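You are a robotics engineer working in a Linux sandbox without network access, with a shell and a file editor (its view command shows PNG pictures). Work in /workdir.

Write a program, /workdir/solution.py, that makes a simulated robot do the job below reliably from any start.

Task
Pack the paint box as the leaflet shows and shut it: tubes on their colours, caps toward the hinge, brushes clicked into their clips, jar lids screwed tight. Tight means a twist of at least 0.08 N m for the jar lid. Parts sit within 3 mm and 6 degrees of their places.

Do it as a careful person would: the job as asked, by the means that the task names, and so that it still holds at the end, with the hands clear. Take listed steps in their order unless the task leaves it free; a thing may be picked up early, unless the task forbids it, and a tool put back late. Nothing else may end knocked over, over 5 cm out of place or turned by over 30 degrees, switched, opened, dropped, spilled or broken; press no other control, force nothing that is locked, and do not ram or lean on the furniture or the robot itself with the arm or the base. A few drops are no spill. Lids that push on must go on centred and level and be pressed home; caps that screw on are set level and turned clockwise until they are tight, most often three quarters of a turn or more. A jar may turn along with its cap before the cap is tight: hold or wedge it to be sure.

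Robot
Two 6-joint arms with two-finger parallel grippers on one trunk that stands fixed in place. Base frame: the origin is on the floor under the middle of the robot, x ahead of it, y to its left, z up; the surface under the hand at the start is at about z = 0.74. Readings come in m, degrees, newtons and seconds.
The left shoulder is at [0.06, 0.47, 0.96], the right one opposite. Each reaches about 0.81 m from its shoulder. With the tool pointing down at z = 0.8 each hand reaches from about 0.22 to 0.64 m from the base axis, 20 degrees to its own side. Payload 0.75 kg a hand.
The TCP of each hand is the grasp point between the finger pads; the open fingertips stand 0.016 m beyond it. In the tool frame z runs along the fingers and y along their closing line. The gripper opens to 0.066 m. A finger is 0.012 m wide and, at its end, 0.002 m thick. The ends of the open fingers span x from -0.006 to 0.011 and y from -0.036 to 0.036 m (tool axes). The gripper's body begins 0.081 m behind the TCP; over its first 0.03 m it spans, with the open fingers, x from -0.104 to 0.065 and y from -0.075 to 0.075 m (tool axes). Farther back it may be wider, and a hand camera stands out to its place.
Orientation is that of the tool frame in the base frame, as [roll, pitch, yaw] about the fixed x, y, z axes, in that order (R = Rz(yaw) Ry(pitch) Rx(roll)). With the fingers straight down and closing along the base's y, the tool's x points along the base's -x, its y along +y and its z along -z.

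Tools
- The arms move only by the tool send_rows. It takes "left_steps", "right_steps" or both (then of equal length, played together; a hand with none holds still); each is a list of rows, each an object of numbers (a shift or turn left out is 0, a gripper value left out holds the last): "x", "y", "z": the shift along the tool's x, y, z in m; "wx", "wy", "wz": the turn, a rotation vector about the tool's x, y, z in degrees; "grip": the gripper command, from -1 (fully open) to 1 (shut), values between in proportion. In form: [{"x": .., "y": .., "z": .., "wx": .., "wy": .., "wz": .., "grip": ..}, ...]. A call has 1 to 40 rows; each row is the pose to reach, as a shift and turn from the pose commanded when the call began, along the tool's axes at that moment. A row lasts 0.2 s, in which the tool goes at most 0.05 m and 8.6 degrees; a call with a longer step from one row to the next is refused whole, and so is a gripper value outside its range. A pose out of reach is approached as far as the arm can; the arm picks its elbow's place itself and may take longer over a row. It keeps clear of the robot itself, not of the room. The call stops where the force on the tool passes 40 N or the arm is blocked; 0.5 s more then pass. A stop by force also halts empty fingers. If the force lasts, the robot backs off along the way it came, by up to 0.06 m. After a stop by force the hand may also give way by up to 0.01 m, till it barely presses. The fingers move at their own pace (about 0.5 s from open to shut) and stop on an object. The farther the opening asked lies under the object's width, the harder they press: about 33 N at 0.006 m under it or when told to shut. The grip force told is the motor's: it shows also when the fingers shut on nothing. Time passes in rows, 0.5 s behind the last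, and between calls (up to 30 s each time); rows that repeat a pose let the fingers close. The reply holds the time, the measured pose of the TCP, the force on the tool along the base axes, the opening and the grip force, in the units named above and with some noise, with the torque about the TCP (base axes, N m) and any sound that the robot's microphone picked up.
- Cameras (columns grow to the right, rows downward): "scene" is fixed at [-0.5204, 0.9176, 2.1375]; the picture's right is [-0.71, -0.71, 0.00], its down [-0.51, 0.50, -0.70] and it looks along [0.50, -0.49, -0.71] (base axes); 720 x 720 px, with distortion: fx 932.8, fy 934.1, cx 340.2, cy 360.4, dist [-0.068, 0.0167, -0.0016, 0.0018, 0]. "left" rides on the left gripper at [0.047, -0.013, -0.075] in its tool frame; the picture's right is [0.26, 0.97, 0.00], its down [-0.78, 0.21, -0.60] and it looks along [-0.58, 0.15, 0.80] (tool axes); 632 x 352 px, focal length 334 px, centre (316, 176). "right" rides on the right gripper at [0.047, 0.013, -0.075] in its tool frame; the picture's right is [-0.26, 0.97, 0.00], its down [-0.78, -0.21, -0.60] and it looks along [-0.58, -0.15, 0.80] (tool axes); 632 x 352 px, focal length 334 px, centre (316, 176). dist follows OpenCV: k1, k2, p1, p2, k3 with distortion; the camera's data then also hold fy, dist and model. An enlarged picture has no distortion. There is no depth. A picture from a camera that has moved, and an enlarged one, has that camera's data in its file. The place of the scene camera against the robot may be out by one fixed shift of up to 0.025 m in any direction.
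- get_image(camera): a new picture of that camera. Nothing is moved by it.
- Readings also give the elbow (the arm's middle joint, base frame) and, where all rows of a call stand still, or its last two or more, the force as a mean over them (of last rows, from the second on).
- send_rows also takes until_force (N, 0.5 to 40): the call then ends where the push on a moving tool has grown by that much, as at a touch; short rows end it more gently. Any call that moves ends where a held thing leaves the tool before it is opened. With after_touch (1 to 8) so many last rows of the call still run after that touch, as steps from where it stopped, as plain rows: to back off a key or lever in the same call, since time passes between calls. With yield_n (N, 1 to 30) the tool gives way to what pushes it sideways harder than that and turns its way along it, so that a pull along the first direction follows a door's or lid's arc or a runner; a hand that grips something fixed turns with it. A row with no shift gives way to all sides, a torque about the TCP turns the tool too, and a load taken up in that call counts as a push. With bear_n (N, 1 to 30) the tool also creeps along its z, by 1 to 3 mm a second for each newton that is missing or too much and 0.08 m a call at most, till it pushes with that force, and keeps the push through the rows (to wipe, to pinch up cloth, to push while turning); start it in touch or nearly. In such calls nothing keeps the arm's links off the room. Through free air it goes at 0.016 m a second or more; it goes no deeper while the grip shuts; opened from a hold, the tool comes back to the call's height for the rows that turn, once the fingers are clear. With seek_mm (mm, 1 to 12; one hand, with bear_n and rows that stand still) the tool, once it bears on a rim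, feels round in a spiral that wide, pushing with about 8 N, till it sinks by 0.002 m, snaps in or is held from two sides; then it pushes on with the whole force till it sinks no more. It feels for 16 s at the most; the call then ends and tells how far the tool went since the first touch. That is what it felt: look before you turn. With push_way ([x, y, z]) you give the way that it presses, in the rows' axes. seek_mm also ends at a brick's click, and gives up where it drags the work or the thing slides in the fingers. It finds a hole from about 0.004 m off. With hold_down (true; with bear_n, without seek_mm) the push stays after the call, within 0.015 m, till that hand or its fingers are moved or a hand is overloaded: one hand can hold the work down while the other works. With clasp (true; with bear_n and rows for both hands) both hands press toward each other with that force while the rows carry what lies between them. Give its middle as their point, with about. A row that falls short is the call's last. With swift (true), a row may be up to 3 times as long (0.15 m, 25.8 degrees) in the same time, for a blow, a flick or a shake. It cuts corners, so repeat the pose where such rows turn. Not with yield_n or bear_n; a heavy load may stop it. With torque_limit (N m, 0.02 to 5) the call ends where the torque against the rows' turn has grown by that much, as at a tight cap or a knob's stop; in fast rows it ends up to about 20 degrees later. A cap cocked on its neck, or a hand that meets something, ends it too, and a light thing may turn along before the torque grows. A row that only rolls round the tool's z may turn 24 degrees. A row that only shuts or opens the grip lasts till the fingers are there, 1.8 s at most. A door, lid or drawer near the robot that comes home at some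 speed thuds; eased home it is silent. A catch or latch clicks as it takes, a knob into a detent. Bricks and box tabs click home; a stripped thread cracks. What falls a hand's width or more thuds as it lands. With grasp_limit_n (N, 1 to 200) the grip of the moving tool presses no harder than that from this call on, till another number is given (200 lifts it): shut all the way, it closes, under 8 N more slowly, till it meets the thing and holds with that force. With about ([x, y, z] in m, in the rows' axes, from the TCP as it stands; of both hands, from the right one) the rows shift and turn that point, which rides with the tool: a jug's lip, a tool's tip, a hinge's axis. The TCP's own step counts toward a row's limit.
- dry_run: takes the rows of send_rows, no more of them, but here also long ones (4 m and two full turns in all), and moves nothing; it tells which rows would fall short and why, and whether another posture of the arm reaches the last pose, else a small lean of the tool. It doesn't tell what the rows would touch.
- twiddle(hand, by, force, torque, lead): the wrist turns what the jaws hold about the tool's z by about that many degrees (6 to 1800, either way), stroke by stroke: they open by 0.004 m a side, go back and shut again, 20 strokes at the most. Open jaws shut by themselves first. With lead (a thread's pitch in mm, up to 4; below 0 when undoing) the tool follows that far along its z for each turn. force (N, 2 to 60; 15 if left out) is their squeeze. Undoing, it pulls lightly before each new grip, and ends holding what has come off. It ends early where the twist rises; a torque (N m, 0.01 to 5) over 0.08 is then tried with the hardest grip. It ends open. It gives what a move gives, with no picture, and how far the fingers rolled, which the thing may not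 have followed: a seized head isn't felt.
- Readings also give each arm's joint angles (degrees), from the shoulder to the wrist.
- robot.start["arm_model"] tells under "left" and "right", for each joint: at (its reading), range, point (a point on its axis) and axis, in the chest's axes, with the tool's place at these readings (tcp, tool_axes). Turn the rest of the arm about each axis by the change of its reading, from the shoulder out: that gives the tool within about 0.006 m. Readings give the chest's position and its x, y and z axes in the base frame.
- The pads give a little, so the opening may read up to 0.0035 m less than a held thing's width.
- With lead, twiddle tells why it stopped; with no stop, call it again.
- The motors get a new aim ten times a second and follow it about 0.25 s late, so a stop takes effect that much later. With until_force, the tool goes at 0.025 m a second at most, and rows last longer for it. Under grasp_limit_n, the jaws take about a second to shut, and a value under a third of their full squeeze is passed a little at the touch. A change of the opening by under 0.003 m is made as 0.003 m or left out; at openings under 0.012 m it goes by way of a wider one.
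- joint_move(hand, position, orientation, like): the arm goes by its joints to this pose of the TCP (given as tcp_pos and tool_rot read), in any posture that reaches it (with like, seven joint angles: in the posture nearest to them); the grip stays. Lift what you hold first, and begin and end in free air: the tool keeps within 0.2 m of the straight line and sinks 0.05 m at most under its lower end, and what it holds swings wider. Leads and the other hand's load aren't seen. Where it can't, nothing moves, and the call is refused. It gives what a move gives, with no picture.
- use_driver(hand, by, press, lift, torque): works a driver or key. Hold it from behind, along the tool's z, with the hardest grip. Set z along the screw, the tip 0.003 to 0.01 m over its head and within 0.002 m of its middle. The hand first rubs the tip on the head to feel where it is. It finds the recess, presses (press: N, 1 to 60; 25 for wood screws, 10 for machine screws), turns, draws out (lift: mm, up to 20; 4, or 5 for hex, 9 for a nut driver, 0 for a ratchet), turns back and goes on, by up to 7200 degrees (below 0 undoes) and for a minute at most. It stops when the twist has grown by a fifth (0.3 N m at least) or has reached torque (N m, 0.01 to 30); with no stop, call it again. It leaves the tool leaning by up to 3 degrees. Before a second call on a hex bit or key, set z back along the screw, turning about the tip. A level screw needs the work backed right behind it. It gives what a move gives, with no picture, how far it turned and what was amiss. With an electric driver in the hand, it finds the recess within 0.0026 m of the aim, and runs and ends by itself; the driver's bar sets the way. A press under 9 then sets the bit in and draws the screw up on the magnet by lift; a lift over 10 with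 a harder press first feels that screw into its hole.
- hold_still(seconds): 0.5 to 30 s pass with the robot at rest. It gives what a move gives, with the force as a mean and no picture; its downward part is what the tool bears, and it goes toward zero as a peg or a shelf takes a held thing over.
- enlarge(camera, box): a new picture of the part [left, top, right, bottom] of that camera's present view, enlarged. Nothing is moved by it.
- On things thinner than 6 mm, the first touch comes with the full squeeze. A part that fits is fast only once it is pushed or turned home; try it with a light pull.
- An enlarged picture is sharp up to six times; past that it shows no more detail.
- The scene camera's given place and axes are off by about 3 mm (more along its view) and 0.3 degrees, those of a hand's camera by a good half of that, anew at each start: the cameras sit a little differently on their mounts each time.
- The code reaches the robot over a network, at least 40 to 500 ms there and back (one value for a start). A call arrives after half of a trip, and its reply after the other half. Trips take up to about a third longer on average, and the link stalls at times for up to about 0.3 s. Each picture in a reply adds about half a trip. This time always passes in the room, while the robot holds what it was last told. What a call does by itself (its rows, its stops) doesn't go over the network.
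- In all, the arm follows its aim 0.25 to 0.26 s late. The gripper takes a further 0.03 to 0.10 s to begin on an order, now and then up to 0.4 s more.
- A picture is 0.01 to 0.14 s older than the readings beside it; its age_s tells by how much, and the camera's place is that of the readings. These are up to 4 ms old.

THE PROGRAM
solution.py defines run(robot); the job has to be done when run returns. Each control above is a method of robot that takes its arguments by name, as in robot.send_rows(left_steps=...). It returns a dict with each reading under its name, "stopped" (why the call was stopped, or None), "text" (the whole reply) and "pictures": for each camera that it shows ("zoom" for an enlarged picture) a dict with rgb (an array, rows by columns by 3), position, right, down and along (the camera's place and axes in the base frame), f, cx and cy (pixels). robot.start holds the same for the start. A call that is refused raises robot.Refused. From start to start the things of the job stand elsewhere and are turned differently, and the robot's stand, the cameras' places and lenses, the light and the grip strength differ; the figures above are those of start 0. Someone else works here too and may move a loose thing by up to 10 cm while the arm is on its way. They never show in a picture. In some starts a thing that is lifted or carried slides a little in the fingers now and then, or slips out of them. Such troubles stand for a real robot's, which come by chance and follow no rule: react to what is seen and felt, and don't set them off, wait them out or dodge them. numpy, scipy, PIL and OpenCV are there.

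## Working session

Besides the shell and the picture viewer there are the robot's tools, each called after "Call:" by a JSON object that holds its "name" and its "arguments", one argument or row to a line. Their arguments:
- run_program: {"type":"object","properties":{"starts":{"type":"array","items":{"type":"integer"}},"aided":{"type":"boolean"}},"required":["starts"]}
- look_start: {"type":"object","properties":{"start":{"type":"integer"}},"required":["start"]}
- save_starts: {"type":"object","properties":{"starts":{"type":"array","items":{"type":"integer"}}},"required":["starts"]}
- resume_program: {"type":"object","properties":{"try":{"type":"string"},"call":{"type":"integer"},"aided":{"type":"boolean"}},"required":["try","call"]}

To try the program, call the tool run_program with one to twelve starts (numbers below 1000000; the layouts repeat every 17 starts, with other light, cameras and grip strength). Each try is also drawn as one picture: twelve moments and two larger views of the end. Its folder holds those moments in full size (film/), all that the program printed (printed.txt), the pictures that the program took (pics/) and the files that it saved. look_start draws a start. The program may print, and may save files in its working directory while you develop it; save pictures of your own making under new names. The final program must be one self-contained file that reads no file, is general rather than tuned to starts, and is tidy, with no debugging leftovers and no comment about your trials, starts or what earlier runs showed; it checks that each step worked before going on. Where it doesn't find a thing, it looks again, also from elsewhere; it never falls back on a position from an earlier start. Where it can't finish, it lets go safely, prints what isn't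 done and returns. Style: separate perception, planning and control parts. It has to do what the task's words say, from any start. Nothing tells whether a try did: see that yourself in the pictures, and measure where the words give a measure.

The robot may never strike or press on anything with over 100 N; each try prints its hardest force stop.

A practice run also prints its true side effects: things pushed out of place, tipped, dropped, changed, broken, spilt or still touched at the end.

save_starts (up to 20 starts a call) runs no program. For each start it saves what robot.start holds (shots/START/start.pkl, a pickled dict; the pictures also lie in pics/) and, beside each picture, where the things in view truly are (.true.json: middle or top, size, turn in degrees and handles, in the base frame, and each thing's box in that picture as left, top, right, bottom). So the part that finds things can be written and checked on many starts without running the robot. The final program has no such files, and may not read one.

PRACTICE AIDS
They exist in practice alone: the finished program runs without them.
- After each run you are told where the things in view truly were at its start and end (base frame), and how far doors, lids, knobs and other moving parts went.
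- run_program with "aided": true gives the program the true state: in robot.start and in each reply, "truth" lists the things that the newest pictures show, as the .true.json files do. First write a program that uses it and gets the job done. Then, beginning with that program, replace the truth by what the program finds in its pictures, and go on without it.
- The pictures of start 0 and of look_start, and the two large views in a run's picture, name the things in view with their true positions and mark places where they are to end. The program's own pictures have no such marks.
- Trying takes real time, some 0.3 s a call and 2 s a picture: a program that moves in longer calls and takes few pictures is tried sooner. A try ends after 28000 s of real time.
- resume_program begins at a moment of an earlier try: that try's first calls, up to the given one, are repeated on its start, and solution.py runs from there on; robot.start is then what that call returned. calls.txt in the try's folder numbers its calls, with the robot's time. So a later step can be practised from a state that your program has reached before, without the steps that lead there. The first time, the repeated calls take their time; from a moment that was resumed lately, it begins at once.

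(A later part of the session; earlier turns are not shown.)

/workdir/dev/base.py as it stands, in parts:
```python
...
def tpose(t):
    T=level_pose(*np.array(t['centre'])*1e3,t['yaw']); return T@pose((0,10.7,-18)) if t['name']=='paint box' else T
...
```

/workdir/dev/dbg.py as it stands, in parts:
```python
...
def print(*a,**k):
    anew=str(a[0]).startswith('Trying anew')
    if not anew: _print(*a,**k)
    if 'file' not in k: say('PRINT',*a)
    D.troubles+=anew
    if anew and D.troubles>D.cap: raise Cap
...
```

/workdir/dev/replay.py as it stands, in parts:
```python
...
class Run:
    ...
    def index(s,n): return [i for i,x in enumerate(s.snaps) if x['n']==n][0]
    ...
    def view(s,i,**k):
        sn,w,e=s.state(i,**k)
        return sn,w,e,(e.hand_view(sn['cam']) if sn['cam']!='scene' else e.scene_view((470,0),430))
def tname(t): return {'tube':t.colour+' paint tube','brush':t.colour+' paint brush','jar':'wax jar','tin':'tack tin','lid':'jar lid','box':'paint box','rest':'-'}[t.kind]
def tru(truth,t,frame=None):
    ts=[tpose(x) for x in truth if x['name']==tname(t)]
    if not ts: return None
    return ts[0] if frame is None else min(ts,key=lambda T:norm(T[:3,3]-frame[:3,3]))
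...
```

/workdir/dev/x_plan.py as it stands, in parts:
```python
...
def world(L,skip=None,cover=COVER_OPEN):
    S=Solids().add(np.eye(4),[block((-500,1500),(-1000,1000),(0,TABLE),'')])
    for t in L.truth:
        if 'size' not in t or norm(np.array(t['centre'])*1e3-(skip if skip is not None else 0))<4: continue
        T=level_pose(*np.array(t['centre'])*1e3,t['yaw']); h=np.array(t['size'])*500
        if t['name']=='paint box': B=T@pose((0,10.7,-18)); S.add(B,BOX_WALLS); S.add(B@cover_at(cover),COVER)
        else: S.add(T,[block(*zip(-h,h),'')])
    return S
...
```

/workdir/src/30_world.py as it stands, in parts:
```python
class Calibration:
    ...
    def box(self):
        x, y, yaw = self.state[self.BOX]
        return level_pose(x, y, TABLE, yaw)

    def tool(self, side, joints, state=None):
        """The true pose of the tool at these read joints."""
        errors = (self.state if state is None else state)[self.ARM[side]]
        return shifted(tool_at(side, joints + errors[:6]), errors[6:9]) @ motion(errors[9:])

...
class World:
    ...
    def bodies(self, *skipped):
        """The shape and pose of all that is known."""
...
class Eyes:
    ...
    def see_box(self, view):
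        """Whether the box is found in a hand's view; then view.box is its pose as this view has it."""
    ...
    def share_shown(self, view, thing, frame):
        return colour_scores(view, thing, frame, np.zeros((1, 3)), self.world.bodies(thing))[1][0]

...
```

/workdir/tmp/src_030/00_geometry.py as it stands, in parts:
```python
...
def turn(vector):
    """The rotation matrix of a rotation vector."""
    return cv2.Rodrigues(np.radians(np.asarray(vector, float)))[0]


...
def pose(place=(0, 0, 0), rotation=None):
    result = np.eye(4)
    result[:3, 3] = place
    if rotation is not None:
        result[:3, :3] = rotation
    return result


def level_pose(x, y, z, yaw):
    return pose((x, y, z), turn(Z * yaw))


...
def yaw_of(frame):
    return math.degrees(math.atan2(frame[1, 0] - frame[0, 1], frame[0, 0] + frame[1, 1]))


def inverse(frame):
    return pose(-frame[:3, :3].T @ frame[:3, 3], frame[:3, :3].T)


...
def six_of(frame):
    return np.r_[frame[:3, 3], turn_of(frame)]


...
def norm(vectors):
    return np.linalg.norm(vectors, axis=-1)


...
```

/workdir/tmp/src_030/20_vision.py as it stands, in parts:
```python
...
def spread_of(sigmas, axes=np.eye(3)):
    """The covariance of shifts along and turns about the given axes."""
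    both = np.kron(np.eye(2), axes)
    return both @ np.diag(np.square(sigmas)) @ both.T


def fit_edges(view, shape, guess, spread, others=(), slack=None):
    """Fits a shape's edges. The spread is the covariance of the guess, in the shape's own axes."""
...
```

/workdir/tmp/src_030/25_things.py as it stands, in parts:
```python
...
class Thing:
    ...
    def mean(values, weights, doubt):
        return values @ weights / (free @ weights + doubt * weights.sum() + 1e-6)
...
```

```bash
cd /workdir; cat dev/t11.py; cat dev/replay.py; cat dev/ed.py
```

```text
# held-part accuracy: est-true in tool axes, relative to the box, per episode
exec(open('/workdir/dev/replay.py').read())
np.set_printoptions(precision=1,suppress=True,linewidth=200)
def variants(e,v,t,held):
    guess,others=v.tool@held,e.world.bodies(t); axes=held[:3,:3].T
    out=[held]
    for sig in ((1.5,.5,.1,.2,.2,.7),(2,.5,2,.2,.2,.7),(3,.7,3,.5,3,2)):
        f=fit_edges(v,t.shape,guess,spread_of(sig,axes),others,None); out.append(inverse(v.tool)@f.pose)
    return out
for name in sys.argv[2:]:
    R=Run(name+'*'); last=None; acc=[]
    def flush():
        if acc: print(f'{str(last):14}',len(acc),acc0,*[np.mean([a[k] for a in acc],0) for k in range(1,4)])
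        acc.clear()
    for i,sn in enumerate(R.snaps):
        if sn['cam']=='scene' or sn['file'] is None or sn['n']>2400: continue
        k,held,_=sn['held'][sn['cam']]
        if k is None: flush(); continue
        if len(acc)>=2: continue
        sn,w,e,v=R.view(i); t=w.parts[k]
        if t.kind not in sys.argv[1].split(','): continue
        t.pose=v.tool@held
        if not e.see_box(v): continue
        B,T=tru(sn['truth'],w.box),tru(sn['truth'],t,t.pose)
        if B is None or T is None: continue
        true=inverse(v.tool)@v.box@inverse(B)@T
        if not acc: acc0=sn['n']
        acc.append([h[:3,3]-true[:3,3] for h in variants(e,v,t,held)]); last=t
    flush()
exec(open('/workdir/dev/base.py').read())
use('10','20','25','30','40','45','50','60')
class FakeLink(Link):
    def __init__(s): pass
    def picture(s,c): return s.pic
    def enlarged(s,c,b): return s.pic
class Run:
    def __init__(s,name):
        s.dir=glob.glob(f'/workdir/runs/{name}')[0]; s.snaps=pickle.load(open(s.dir+'/snaps.pkl','rb'))
        files=sorted(f for f in glob.glob(s.dir+'/pics/*.png') if not os.path.basename(f).startswith('000'))
        files.sort(key=lambda f:int(os.path.basename(f).split('_')[0]))
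        pos=[json.load(open(f[:-4]+'.json'))['position'] for f in files]; k=0
        for sn in s.snaps:
            j=k
            while j<len(files) and norm(np.array(pos[j])-sn['pos'])>2e-4: j+=1
            sn['file']=files[j] if j<len(files) else None
            if j<len(files): k=j+1
    def index(s,n): return [i for i,x in enumerate(s.snaps) if x['n']==n][0]
    def state(s,i,final_cal=False,blank=False):
        sn=s.snaps[i]; link=FakeLink(); link.readings=sn['readings']; link.pic=raw(sn['file']); w=World()
        link.start={'pictures':{'scene':raw((glob.glob(s.dir+'/pics/000_scene.png')+['/workdir/start0/pics/000_scene.png'])[0])}}
        c=w.calibration; c.state,c.spread,c.mount=copy.deepcopy((s.snaps[-1] if final_cal else sn)['cal'])
        for t,(p,d,ib,pk,seat,*_) in zip([w.box,w.rest]+w.parts,sn['things']):
            if not blank or t is w.box: t.pose,t.doubt,t.in_box,t.packed=p,d,ib,pk
        if final_cal: w.put_box(c.box)
        w.cover=sn['cover']; w.edge=sn.get('edge',215); w.mark_clear(np.unpackbits(sn['clear'])[:w.clear.size].reshape(w.clear.shape)>0)
        e=Eyes(link,w); e.scene_shift=np.zeros(3) if sn.get('shift') is None else sn['shift']; return sn,w,e
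    def view(s,i,**k):
        sn,w,e=s.state(i,**k)
        return sn,w,e,(e.hand_view(sn['cam']) if sn['cam']!='scene' else e.scene_view((470,0),430))
def tname(t): return {'tube':t.colour+' paint tube','brush':t.colour+' paint brush','jar':'wax jar','tin':'tack tin','lid':'jar lid','box':'paint box','rest':'-'}[t.kind]
def tru(truth,t,frame=None):
    ts=[tpose(x) for x in truth if x['name']==tname(t)]
    if not ts: return None
    return ts[0] if frame is None else min(ts,key=lambda T:norm(T[:3,3]-frame[:3,3]))
def terr(truth,t,frame):
    T=None if frame is None else tru(truth,t,frame)
    return None if T is None else np.r_[frame[:3,3]-T[:3,3],wrap(yaw_of(frame)-yaw_of(T),t.period)]
def crop(v,im,k,T,r):
    u=(v.project(T[:3,3])+.5)*k; r=int(r*v.focal/norm(T[:3,3]-v.eye)*k); x,y=int(u[0]),int(u[1])
    im=cv2.copyMakeBorder(im,2000,2000,2000,2000,0); return im[2000+y-r:2000+y+r,2000+x-r:2000+x+r]
import glob
def rep(f,a,b,n=1):
    p=glob.glob(f'/workdir/src/{f}*.py')[0] if f[0].isdigit() else '/workdir/'+f; s=open(p).read()
    assert s.count(a)>=1,(f,a); assert n==0 or s.count(a)==n,(f,a,s.count(a)); open(p,'w').write(s.replace(a,b))
def cut(f,a,b,new):
    "replace from the start of a up to the start of b (None: the end)"
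    p=glob.glob(f'/workdir/src/{f}*.py')[0] if f[0].isdigit() else '/workdir/'+f; s=open(p).read()
    assert s.count(a)==1,(f,a,s.count(a)); i=s.index(a); j=len(s) if b is None else s.index(b,i+1); open(p,'w').write(s[:i]+new+s[j:])
```

```bash
cd /workdir; cat > dev/t16.py <<'E'
# held-part accuracy on the FIRST look: est-true in tool axes for several depth priors
exec(open('/workdir/dev/replay.py').read())
np.set_printoptions(precision=1,suppress=True,linewidth=200)
SIG=((1.5,.5,.25,.2,.2,.7),(2,.5,.7,.2,.5,.7),(2.5,.5,1.5,.2,1,.7),(3,.7,3,.5,3,2))
tot={}
for name in sys.argv[1:]:
    R=Run(name+'*'); prev=None
    for i,sn in enumerate(R.snaps):
        if sn['cam']=='scene' or sn['file'] is None or sn['n']>1000: continue
        k,held,_=sn['held'][sn['cam']]
        first=k is not None and k!=prev; prev=k
        if not first: continue
        sn,w,e,v=R.view(i); t=w.parts[k]
        t.pose=v.tool@held
        if not e.see_box(v): continue
        B,T=tru(sn['truth'],w.box),tru(sn['truth'],t,t.pose)
        if B is None or T is None: continue
        true=inverse(v.tool)@v.box@inverse(B)@T
        guess,others=v.tool@held,e.world.bodies(t); axes=held[:3,:3].T; out=[held]
        for sig in SIG:
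            f=fit_edges(v,t.shape,guess,spread_of(sig,axes),others,np.abs(held[:3,:3].T@(3,0,0))*(1,1,0)); out.append(inverse(v.tool)@f.pose)
        errs=np.array([h[:3,3]-true[:3,3] for h in out]); print(f'{name} {sn["n"]:4} {str(t):12}',*errs); tot.setdefault(t.kind,[]).append(errs)
for k,v in tot.items(): print(k,len(v),'mean',*np.mean(v,0),'\n      rms',*np.sqrt(np.mean(np.square(v),0)))
E
python3 dev/t16.py 031_start0 031_start12 029_start0 029_start12 2>&1 | tail -75
```

```text
031_start0  111 white tube   [-1.  -0.1 -0. ] [-0.5  0.2 -0. ] [-0.6  0.2 -0. ] [-0.5  0.1 -0.3] [-0.2  0.  -0.8]
031_start0  137 yellow tube  [-0.6 -0.5  1.2] [-0.6 -0.2  0.9] [-0.2 -0.2  0.1] [-0.  -0.2 -0.2] [ 0.1 -0.3 -0.3]
031_start0  164 orange tube  [-0.4 -0.   0.5] [-1.2  0.5  0.6] [-1.3  0.5  0.9] [-1.5  0.5  1.5] [-1.9  0.6  2.1]
031_start0  190 red tube     [-0.6 -0.2  0.5] [-0.3  0.1  0.4] [-0.3  0.1  0.4] [-0.4  0.1  0.5] [-0.5  0.1  0.6]
031_start0  220 purple tube  [-0.7  0.   1.1] [-0.7  0.3  1. ] [-0.5  0.2  0.8] [-0.4  0.2  0.6] [-0.4  0.2  0.5]
031_start0  245 blue tube    [-0.9 -0.4  3.2] [-1.5  0.3  3.1] [-1.4  0.3  2.9] [ 0.2 -0.  -0.1] [ 0.3 -0.  -0.2]
031_start0  283 blue tube    [ 0.  -0.6 -1. ] [-0.2 -0.6 -0.6] [-0.7 -0.8  0.3] [-0.9 -0.8  1. ] [-1.  -0.8  1.2]
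031_start0  317 blue tube    [ 0.1 -0.1  0.2] [ 0.1 -0.2  0.4] [-0.1 -0.3  0.9] [-0.4 -0.3  1.5] [-0.6 -0.4  1.8]
031_start0  365 green tube   [-1.8 -0.8  2.9] [-1.9 -0.3  2.4] [-1.2 -0.5  1.3] [-0.8 -0.5  0.6] [-0.6 -0.5  0.3]
031_start0  406 blue tube    [-0.8  0.3  0. ] [-0.6  0.5  0.2] [-0.6  0.5  0.2] [-0.5  0.5  0.1] [-0.5  0.5  0. ]
031_start0  432 red brush    [ 0.9 -1.   0.6] [-1.3 -1.1  0.5] [-1.1 -1.1  0.3] [-0.7 -1.   0.1] [-0.  -1.   0.2]
031_start0  464 blue brush   [ 1.1 -0.4  0.5] [ 1.2 -0.6  0.6] [ 1.1 -0.6  0.9] [ 1.6 -0.6  1.3] [ 0.7 -0.8  2.6]
031_start0  507 black brush  [ 1.2 -0.4  0.2] [ 1.3 -0.7  0.4] [-0.6 -0.8  1.5] [-2.1 -0.9  2.7] [-2.8 -1.   3.2]
031_start0  541 tin          [-1.5 -0.8  0.3] [-0.7 -0.9  0. ] [-0.7 -0.9 -0.1] [-0.6 -0.9 -0.2] [-0.6 -1.  -0.1]
031_start0  567 jar          [-0.3  0.7  1.6] [-1.7  0.4  1.6] [-1.7  0.4  1.6] [-1.7  0.4  1.6] [-1.7  0.4  1.6]
031_start0  599 jar          [-0.6  0.7  1. ] [-1.2  0.3  1.2] [-1.3  0.3  1.4] [-1.3  0.3  1.5] [-1.3  0.3  1.5]
031_start0  671 jar          [-0.1  0.5  1.2] [-0.4  0.1  1.4] [-0.5  0.1  1.6] [-0.5  0.1  1.7] [-0.5  0.1  1.7]
031_start0  696 lid          [ 0.9 -0.3 -0.2] [ 0.8 -0.3  0.1] [ 0.6 -0.4  0.4] [ 0.6 -0.4  0.5] [ 0.6 -0.4  0.5]
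031_start0  772 lid          [-0.4  0.5  0.5] [-0.5  0.4  0.5] [-0.5  0.4  0.5] [-0.5  0.4  0.5] [-0.6  0.4  0.8]
031_start0  804 lid          [-0.5  0.4  1.6] [-0.5  0.2  1.2] [-0.3  0.2  0.7] [-0.3  0.2  0.6] [-0.3  0.2  0.6]
031_start0  874 lid          [-0.7  0.2  1.3] [-1.7 -0.3  1. ] [-1.3 -0.3  0.1] [-1.1 -0.2 -0.2] [-1.1 -0.2  0. ]
031_start12   57 white tube   [ 0.8 -0.2  0.5] [0.7 0.2 0.3] [0.8 0.2 0.1] [ 1.   0.2 -0.2] [ 1.   0.2 -0.3]
031_start12   93 white tube   [ 1.6 -0.5 -1.6] [ 1.3 -0.9 -1.5] [ 1.2 -0.9 -1.5] [ 1.2 -0.9 -1.4] [ 1.1 -0.9 -1.4]
031_start12  117 yellow tube  [ 0.4 -1.3  1.1] [ 0.2 -0.9  0.8] [ 0.4 -1.   0.6] [ 0.4 -1.   0.5] [ 0.4 -1.   0.4]
031_start12  144 orange tube  [ 0.2 -0.2  1. ] [-0.2  0.2  0.8] [0.1 0.1 0.3] [ 0.3 -0.  -0.1] [ 0.3 -0.  -0.1]
031_start12  250 red tube     [-0.1  0.   0.7] [-0.4  0.5  1.1] [-0.7  0.6  1.6] [-0.9  0.6  2. ] [-1.   0.6  2.3]
031_start12  275 purple tube  [-0.6 -0.8  0. ] [-0.3 -0.4 -0. ] [-0.2 -0.4 -0.1] [-0.2 -0.4 -0.1] [-0.2 -0.4 -0.1]
031_start12  302 blue tube    [-1.3 -1.1  0.8] [-1.3 -0.8  0.6] [-1.3 -0.8  0.5] [-1.3 -0.8  0.4] [-1.2 -0.8  0.4]
031_start12  330 green tube   [ 0.4 -0.4  0.3] [-0.   0.1  0.6] [-0.2  0.2  1. ] [-0.3  0.2  1.2] [-0.5  0.3  1.6]
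031_start12  502 red brush    [-0.3 -0.8  1. ] [-0.3 -0.9  1. ] [-0.3 -0.9  1. ] [-0.2 -0.9  0.9] [-0.3 -0.9  1. ]
029_start0  166 white tube   [-0.1 -0.7  1.6] [-1.1 -0.1  1.4] [-0.3 -0.2  0.6] [ 0.6 -0.5 -0.5] [ 1.  -0.7 -1.2]
029_start0  192 yellow tube  [-0.1 -0.5  2.4] [-0.7  0.1  2.2] [-0.6  0.   1.7] [-0.5  0.   1.6] [-0.7  0.1  1.8]
029_start0  216 orange tube  [ 1.5 -0.5  1. ] [0.2 0.  1. ] [0.2 0.  0.9] [-0.4  0.   2. ] [-0.8  0.2  2.7]
029_start0  238 red tube     [-0.3  0.1  1.6] [-0.8  0.4  1.2] [-0.5  0.3  0.6] [-0.3  0.3  0.4] [-0.3  0.3  0.4]
029_start0  266 purple tube  [0.1 0.5 1.3] [-0.3  0.8  1.2] [-0.2  0.7  1. ] [-0.1  0.7  0.8] [-0.1  0.7  0.7]
029_start0  379 green tube   [-2.3 -0.5  3.3] [-2.1  0.1  2.9] [-1.9 -0.1  2.3] [-1.9 -0.1  2.1] [-1.8 -0.1  2. ]
029_start0  495 red brush    [0.5 0.4 1.3] [0.5 0.4 1.3] [0.5 0.4 1.3] [0.7 0.4 1.5] [1.2 0.3 2.5]
029_start0  593 red brush    [ 1.4 -0.1  1.9] [ 0.3 -0.   1.9] [0.4 0.  1.8] [0.5 0.  2. ] [ 0.6 -0.1  2.9]
029_start0  679 red brush    [ 1.2  0.3 -0.2] [ 2.5  0.4 -0.1] [2.3 0.4 0.1] [1.8 0.3 0.4] [1.9 0.3 0.5]
029_start0  778 red brush    [ 0.9 -0.6  1.2] [ 0.1 -0.7  1.2] [ 0.2 -0.7  1.1] [ 0.4 -0.7  1.1] [ 0.7 -0.7  1.2]
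029_start0  877 blue brush   [ 1.5 -1.   1.5] [ 0.3 -1.1  1.4] [ 2.  -0.8  0.5] [ 2.9 -0.7 -0.1] [ 3.2 -0.7 -0.3]
029_start0  988 blue brush   [2.  0.6 0.5] [1.5 0.6 0.5] [1.7 0.6 0.8] [1.1 0.4 1.8] [0.6 0.3 2.5]
029_start12   55 white tube   [-0.   0.1  0.5] [0.6 0.5 0.3] [ 0.7  0.5 -0.1] [ 0.8  0.4 -0.1] [ 0.8  0.4 -0.2]
029_start12  162 yellow tube  [-0.4 -0.7  1.9] [-0.4 -0.2  2. ] [-0.5 -0.1  2.2] [-0.7 -0.1  2.6] [-0.9  0.   3.1]
029_start12  200 red tube     [-0.2  0.  -0.9] [ 0.5  0.1 -0.1] [-0.1  0.2  0.6] [-0.1  0.2  0.6] [-0.1  0.2  0.5]
029_start12  222 purple tube  [-0.4 -1.   1.5] [-1.1 -0.7  1. ] [-0.9 -0.7  0.6] [-0.9 -0.7  0.5] [-0.8 -0.7  0.4]
029_start12  245 blue tube    [ 1.4 -0.9  1.9] [-0.4 -0.5  1.2] [-0.1 -0.6  0.7] [ 0.1 -0.6  0.4] [ 0.1 -0.6  0.4]
029_start12  271 green tube   [0.3 0.1 0.7] [-0.3  0.6  1. ] [-0.6  0.6  1.7] [-0.9  0.7  2.4] [-1.2  0.8  2.9]
029_start12  449 red brush    [ 0.5 -0.2  1.2] [ 0.6 -0.4  1.2] [ 0.6 -0.4  1.1] [ 0.7 -0.4  1. ] [ 0.6 -0.4  0.9]
029_start12  476 blue brush   [ 1.2 -0.5  1. ] [ 0.1 -0.8  1. ] [-0.2 -0.8  1.2] [-0.6 -0.9  1.7] [-0.5 -0.9  2.3]
029_start12  501 black brush  [ 0.6 -0.1  1. ] [-0.8 -0.4  1. ] [-1.5 -0.5  1.5] [-2.8 -0.7  2.4] [-2.9 -0.7  2.9]
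029_start12  529 tin          [-0.9 -0.1  1.4] [-0.7 -0.3  0.7] [-0.5 -0.2 -0.1] [-0.5 -0.2 -0.3] [-0.5 -0.2 -0.3]
029_start12  553 jar          [-0.3  0.2  2.6] [-0.6 -0.3  1.8] [-0.4 -0.2  1.4] [-0.4 -0.2  1.3] [-0.4 -0.2  1.3]
029_start12  576 jar          [-0.1  0.8  1.7] [-1.1  0.3  1.4] [-1.   0.4  1.2] [-1.   0.4  1.2] [-1.   0.4  1.2]
029_start12  646 jar          [-0.2  0.8  2.3] [-1.5  0.2  1.8] [-1.3  0.3  1.6] [-1.3  0.3  1.6] [-1.3  0.3  1.5]
029_start12  686 lid          [-0.7  0.1  1.3] [-1.  -0.2  1.1] [-0.9 -0.1  0.8] [-0.8 -0.1  0.8] [-1.  -0.1  1.2]
029_start12  754 lid          [0.5 0.8 1.2] [-0.2  0.5  0.9] [-0.   0.6  0.6] [-0.   0.6  0.5] [0.  0.6 0.5]
tube 30 mean [-0.2 -0.4  0.9] [-0.4 -0.   0.9] [-0.4 -0.   0.8] [-0.3 -0.1  0.7] [-0.3 -0.1  0.7] 
      rms [0.9 0.6 1.5] [0.9 0.4 1.3] [0.8 0.5 1.1] [0.8 0.5 1.1] [0.8 0.5 1.4]
brush 13 mean [ 1.  -0.3  0.9] [ 0.5 -0.4  0.9] [ 0.4 -0.4  1. ] [ 0.3 -0.4  1.3] [ 0.2 -0.5  1.7] 
      rms [1.1 0.6 1. ] [1.1 0.7 1. ] [1.2 0.7 1.1] [1.5 0.7 1.5] [1.6 0.7 2.1]
tin 2 mean [-1.2 -0.4  0.9] [-0.7 -0.6  0.3] [-0.6 -0.6 -0.1] [-0.6 -0.6 -0.2] [-0.5 -0.6 -0.2] 
      rms [1.2 0.6 1. ] [0.7 0.7 0.5] [0.6 0.7 0.1] [0.6 0.7 0.2] [0.6 0.7 0.2]
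jar 6 mean [-0.3  0.6  1.7] [-1.1  0.2  1.5] [-1.   0.2  1.5] [-1.   0.2  1.5] [-1.   0.2  1.5] 
      rms [0.3 0.6 1.8] [1.2 0.3 1.6] [1.1 0.3 1.5] [1.1 0.3 1.5] [1.1 0.3 1.5]
lid 6 mean [-0.2  0.3  1. ] [-0.5  0.   0.8] [-0.4  0.1  0.5] [-0.4  0.1  0.5] [-0.4  0.1  0.6] 
      rms [0.7 0.5 1.1] [0.9 0.3 0.9] [0.7 0.4 0.6] [0.7 0.4 0.6] [0.7 0.4 0.7]
```

```bash
cd /workdir
cat > dev/t17.py <<'E'
# roll hypotheses for tubes: support for roll -30,0,30 in close views
exec(open('/workdir/dev/replay.py').read())
np.set_printoptions(precision=2,suppress=True,linewidth=200)
for name in sys.argv[1:]:
    nm,a,b=name.split(':'); R=Run(nm+'*')
    for i,sn in enumerate(R.snaps):
        if sn['cam']=='scene' or sn['file'] is None or not int(a)<=sn['n']<=int(b): continue
        sn,w,e,v=R.view(i)
        if not e.see_box(v): continue
        B=tru(sn['truth'],w.box)
        if B is None: continue
        for t in w.tubes:
            x=[x for x in sn['truth'] if x['name']==tname(t)]
            if not x or sn['held'][sn['cam']][0]==w.parts.index(t): continue
            T=v.box@inverse(B)@tpose(x[0]); T=level_pose(*T[:3,3],yaw_of(T)); far=norm(T[:3,3]-v.eye)
            if far>300 or e.share_shown(v,t,T)<.5: continue
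            fs=[fit_edges(v,t.shape,T@pose(rotation=turn(Y*r)),spread_of((8,8,.1,.2,.2,8)),w.bodies(t),(3,3,3)) for r in (-30,0,30)]
            s=np.array([f.support for f in fs]); m=s[1]-max(s[0],s[2])
            if x[0]['tilt']>10 or m<float(os.environ.get('M',.02)): print(nm,sn['n'],f'{str(t):12}','tilt',x[0]['tilt'],'far %.0f sh %.2f'%(far,e.share_shown(v,t,T)),s,[f.count for f in fs],'%.2f'%m,*[six_of(inverse(T)@f.pose)[[0,1,5]].round(1) for f in fs])
            else: ok=globals().get('ok',0)+1
print('level ok',ok)
E
time python3 dev/t17.py 031_start12:60:350 2>&1 | tail -60
```

```text
031_start12 71 white tube   tilt 30 far 169 sh 0.82 [0.92 0.61 0.58] [134, 122, 146] -0.31 [-0.5 -0.  -0.3] [-1.   0.5 -2.5] [-0.7  0.3 -1.8]
031_start12 73 white tube   tilt 30 far 210 sh 1.00 [0.92 0.75 0.73] [132, 134, 123] -0.18 [-0.3  0.6 -0.5] [-0.7  0.6 -1.1] [-0.2  0.6 -0.2]
031_start12 75 white tube   tilt 30 far 211 sh 1.00 [0.97 0.79 0.8 ] [129, 138, 122] -0.18 [-0.3  0.5 -0.5] [-0.6  0.4 -1. ] [-0.2  0.5 -0.2]
031_start12 77 white tube   tilt 30 far 215 sh 1.00 [0.95 0.8  0.81] [128, 134, 118] -0.15 [-0.3  0.6 -0.4] [-0.6  0.5 -0.9] [-0.2  0.6 -0.2]
031_start12 82 white tube   tilt 30 far 169 sh 0.87 [0.82 0.76 0.73] [141, 115, 118] -0.07 [-0.8  0.3 -0.5] [-1.3  0.4 -2.3] [-0.9  0.2 -1.9]
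031_start12 85 white tube   tilt 30 far 133 sh 0.94 [0.8  0.6  0.62] [224, 230, 232] -0.19 [-0.5  0.3 -0.5] [-0.6  0.3 -0.8] [-0.4  0.3 -0.5]
031_start12 105 white tube   tilt 30 far 170 sh 0.81 [0.98 0.64 0.64] [90, 109, 100] -0.34 [-1.6 -0.1  0.3] [-0.8 -1.   3.2] [-0.7  0.1  2.8]
031_start12 158 orange tube  tilt 30 far 175 sh 0.81 [0.95 0.7  0.61] [159, 175, 168] -0.25 [ 0.3  0.1 -0. ] [ 0.2  0.3 -3.2] [ 0.3 -0.  -1.7]
031_start12 160 orange tube  tilt 30 far 211 sh 1.00 [0.87 0.71 0.71] [183, 203, 196] -0.15 [0.2 0.3 0.6] [-1.   0.2 -0.7] [0.4 0.3 0.9]
031_start12 162 white tube   tilt 30 far 223 sh 1.00 [0.91 0.72 0.71] [111, 129, 128] -0.19 [-0.2  0.6 -0.3] [0.9 0.5 1.9] [0.7 0.6 1.8]
031_start12 162 orange tube  tilt 30 far 212 sh 1.00 [0.88 0.73 0.64] [188, 199, 194] -0.15 [0.1 0.3 0.5] [-1.1  0.3 -0.8] [-0.5  0.2 -0.1]
031_start12 164 white tube   tilt 30 far 224 sh 1.00 [0.93 0.77 0.71] [109, 126, 125] -0.16 [-0.2  0.6 -0.2] [0.9 0.6 1.8] [0.8 0.6 1.8]
031_start12 164 orange tube  tilt 30 far 213 sh 1.00 [0.85 0.73 0.7 ] [185, 192, 196] -0.12 [0.  0.4 0.3] [-1.2  0.3 -1. ] [0.1 0.3 0.5]
031_start12 166 white tube   tilt 30 far 195 sh 0.53 [1.   0.96 0.92] [32, 23, 25] -0.04 [-0.4 -3.5 -0.1] [-0.2 -4.1  9.4] [-0.5 -2.5 11.3]
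031_start12 166 orange tube  tilt 30 far 167 sh 0.82 [0.93 0.67 0.63] [179, 192, 189] -0.27 [ 0.4  0.2 -0.3] [ 0.2  0.2 -2.7] [ 0.3 -0.  -1.6]
031_start12 171 orange tube  tilt 30 far 213 sh 1.00 [0.86 0.73 0.61] [188, 201, 195] -0.14 [0.1 0.4 0.4] [-1.   0.3 -0.7] [-0.9  0.3 -0.6]
031_start12 196 yellow tube  tilt 0 far 290 sh 0.64 [0.81 0.8  0.85] [85, 94, 94] -0.05 [-1.4  0.8  0.6] [-0.8  0.5  1.1] [-0.3  0.6  1.2]
031_start12 200 white tube   tilt 30 far 248 sh 1.00 [0.93 0.79 0.89] [101, 115, 112] -0.14 [ 0.   0.7 -0.3] [-0.   0.6 -0.4] [0.2 0.6 0.1]
031_start12 200 orange tube  tilt 30 far 253 sh 0.79 [0.83 0.79 0.82] [110, 109, 117] -0.04 [-0.9  0.5 -0.9] [-2.   0.4  3. ] [-2.   0.4 -1.2]
031_start12 202 white tube   tilt 30 far 272 sh 1.00 [0.87 0.81 0.85] [111, 118, 110] -0.07 [ 0.2  0.7 -0.4] [ 0.1  0.5 -0.5] [ 0.2  0.5 -0.3]
031_start12 202 orange tube  tilt 30 far 281 sh 1.00 [0.77 0.75 0.75] [162, 165, 154] -0.02 [-0.   0.5  0.3] [-0.8  0.6  1.5] [-1.9  0.5 -2.6]
031_start12 209 white tube   tilt 30 far 258 sh 1.00 [0.92 0.82 0.84] [98, 109, 106] -0.10 [-0.2  0.6 -0.2] [0.7 0.5 1.5] [0.8 0.5 2.1]
031_start12 209 orange tube  tilt 30 far 251 sh 1.00 [0.86 0.78 0.75] [161, 171, 173] -0.09 [0.2 0.3 0.3] [-1.1  0.3 -0.7] [-1.   0.2 -0.7]
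031_start12 233 orange tube  tilt 30 far 281 sh 0.96 [0.89 0.76 0.78] [122, 131, 129] -0.13 [-0.4  0.5  0.8] [-0.8  0.6  1.4] [-0.4  0.6  1.1]
031_start12 250 white tube   tilt 30 far 170 sh 0.55 [0.88 0.79 0.78] [49, 53, 58] -0.09 [-1.1  1.1 -1.5] [-0.4  0.8 -0.2] [-0.4  0.6  0.4]
031_start12 250 orange tube  tilt 30 far 142 sh 0.51 [0.88 0.83 0.92] [95, 104, 100] -0.09 [-0.4  0.4  1.7] [-1.   0.4  1.4] [-0.6  0.4  1.8]
031_start12 254 orange tube  tilt 30 far 122 sh 0.51 [0.93 0.83 0.77] [107, 115, 113] -0.10 [-0.4  0.4  2.3] [-0.1  0.5  0.1] [-0.8  0.5  2.4]
031_start12 265 white tube   tilt 30 far 188 sh 0.73 [0.96 0.57 0.72] [68, 67, 75] -0.39 [-0.8  1.  -0.6] [0.3 0.7 4.2] [-0.4  0.7 -0.1]
031_start12 265 orange tube  tilt 30 far 166 sh 0.58 [0.87 0.78 0.79] [143, 145, 152] -0.09 [-0.1  0.3  0.9] [-0.3  0.3  0.4] [-0.1  0.3  0.6]
031_start12 330 red tube     tilt 0 far 169 sh 0.55 [0.84 0.8  0.84] [116, 113, 128] -0.04 [-2.   0.1 -0.1] [-1.3 -0.2  0.7] [-1.1 -0.3  0.9]
031_start12 330 blue tube    tilt 0 far 141 sh 0.50 [0.82 0.99 0.98] [94, 103, 102] 0.01 [-0.3  0.2 -2.2] [ 0.  -0.1 -0.3] [ 0.  -0.   0.3]
031_start12 344 purple tube  tilt 0 far 175 sh 0.59 [0.8  0.95 0.95] [84, 88, 86] 0.00 [ 0.1 -0.4 -2.5] [ 0.3 -0.5 -0.6] [ 0.1 -0.7 -1.3]
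031_start12 346 orange tube  tilt 30 far 213 sh 1.00 [0.87 0.78 0.71] [186, 198, 197] -0.08 [ 0.3 -0.7 -0. ] [-1.3 -0.7 -1. ] [ 0.4 -0.8 -0.2]
level ok 38
real	0m28.520s
user	0m36.910s
sys	0m0.531s
```

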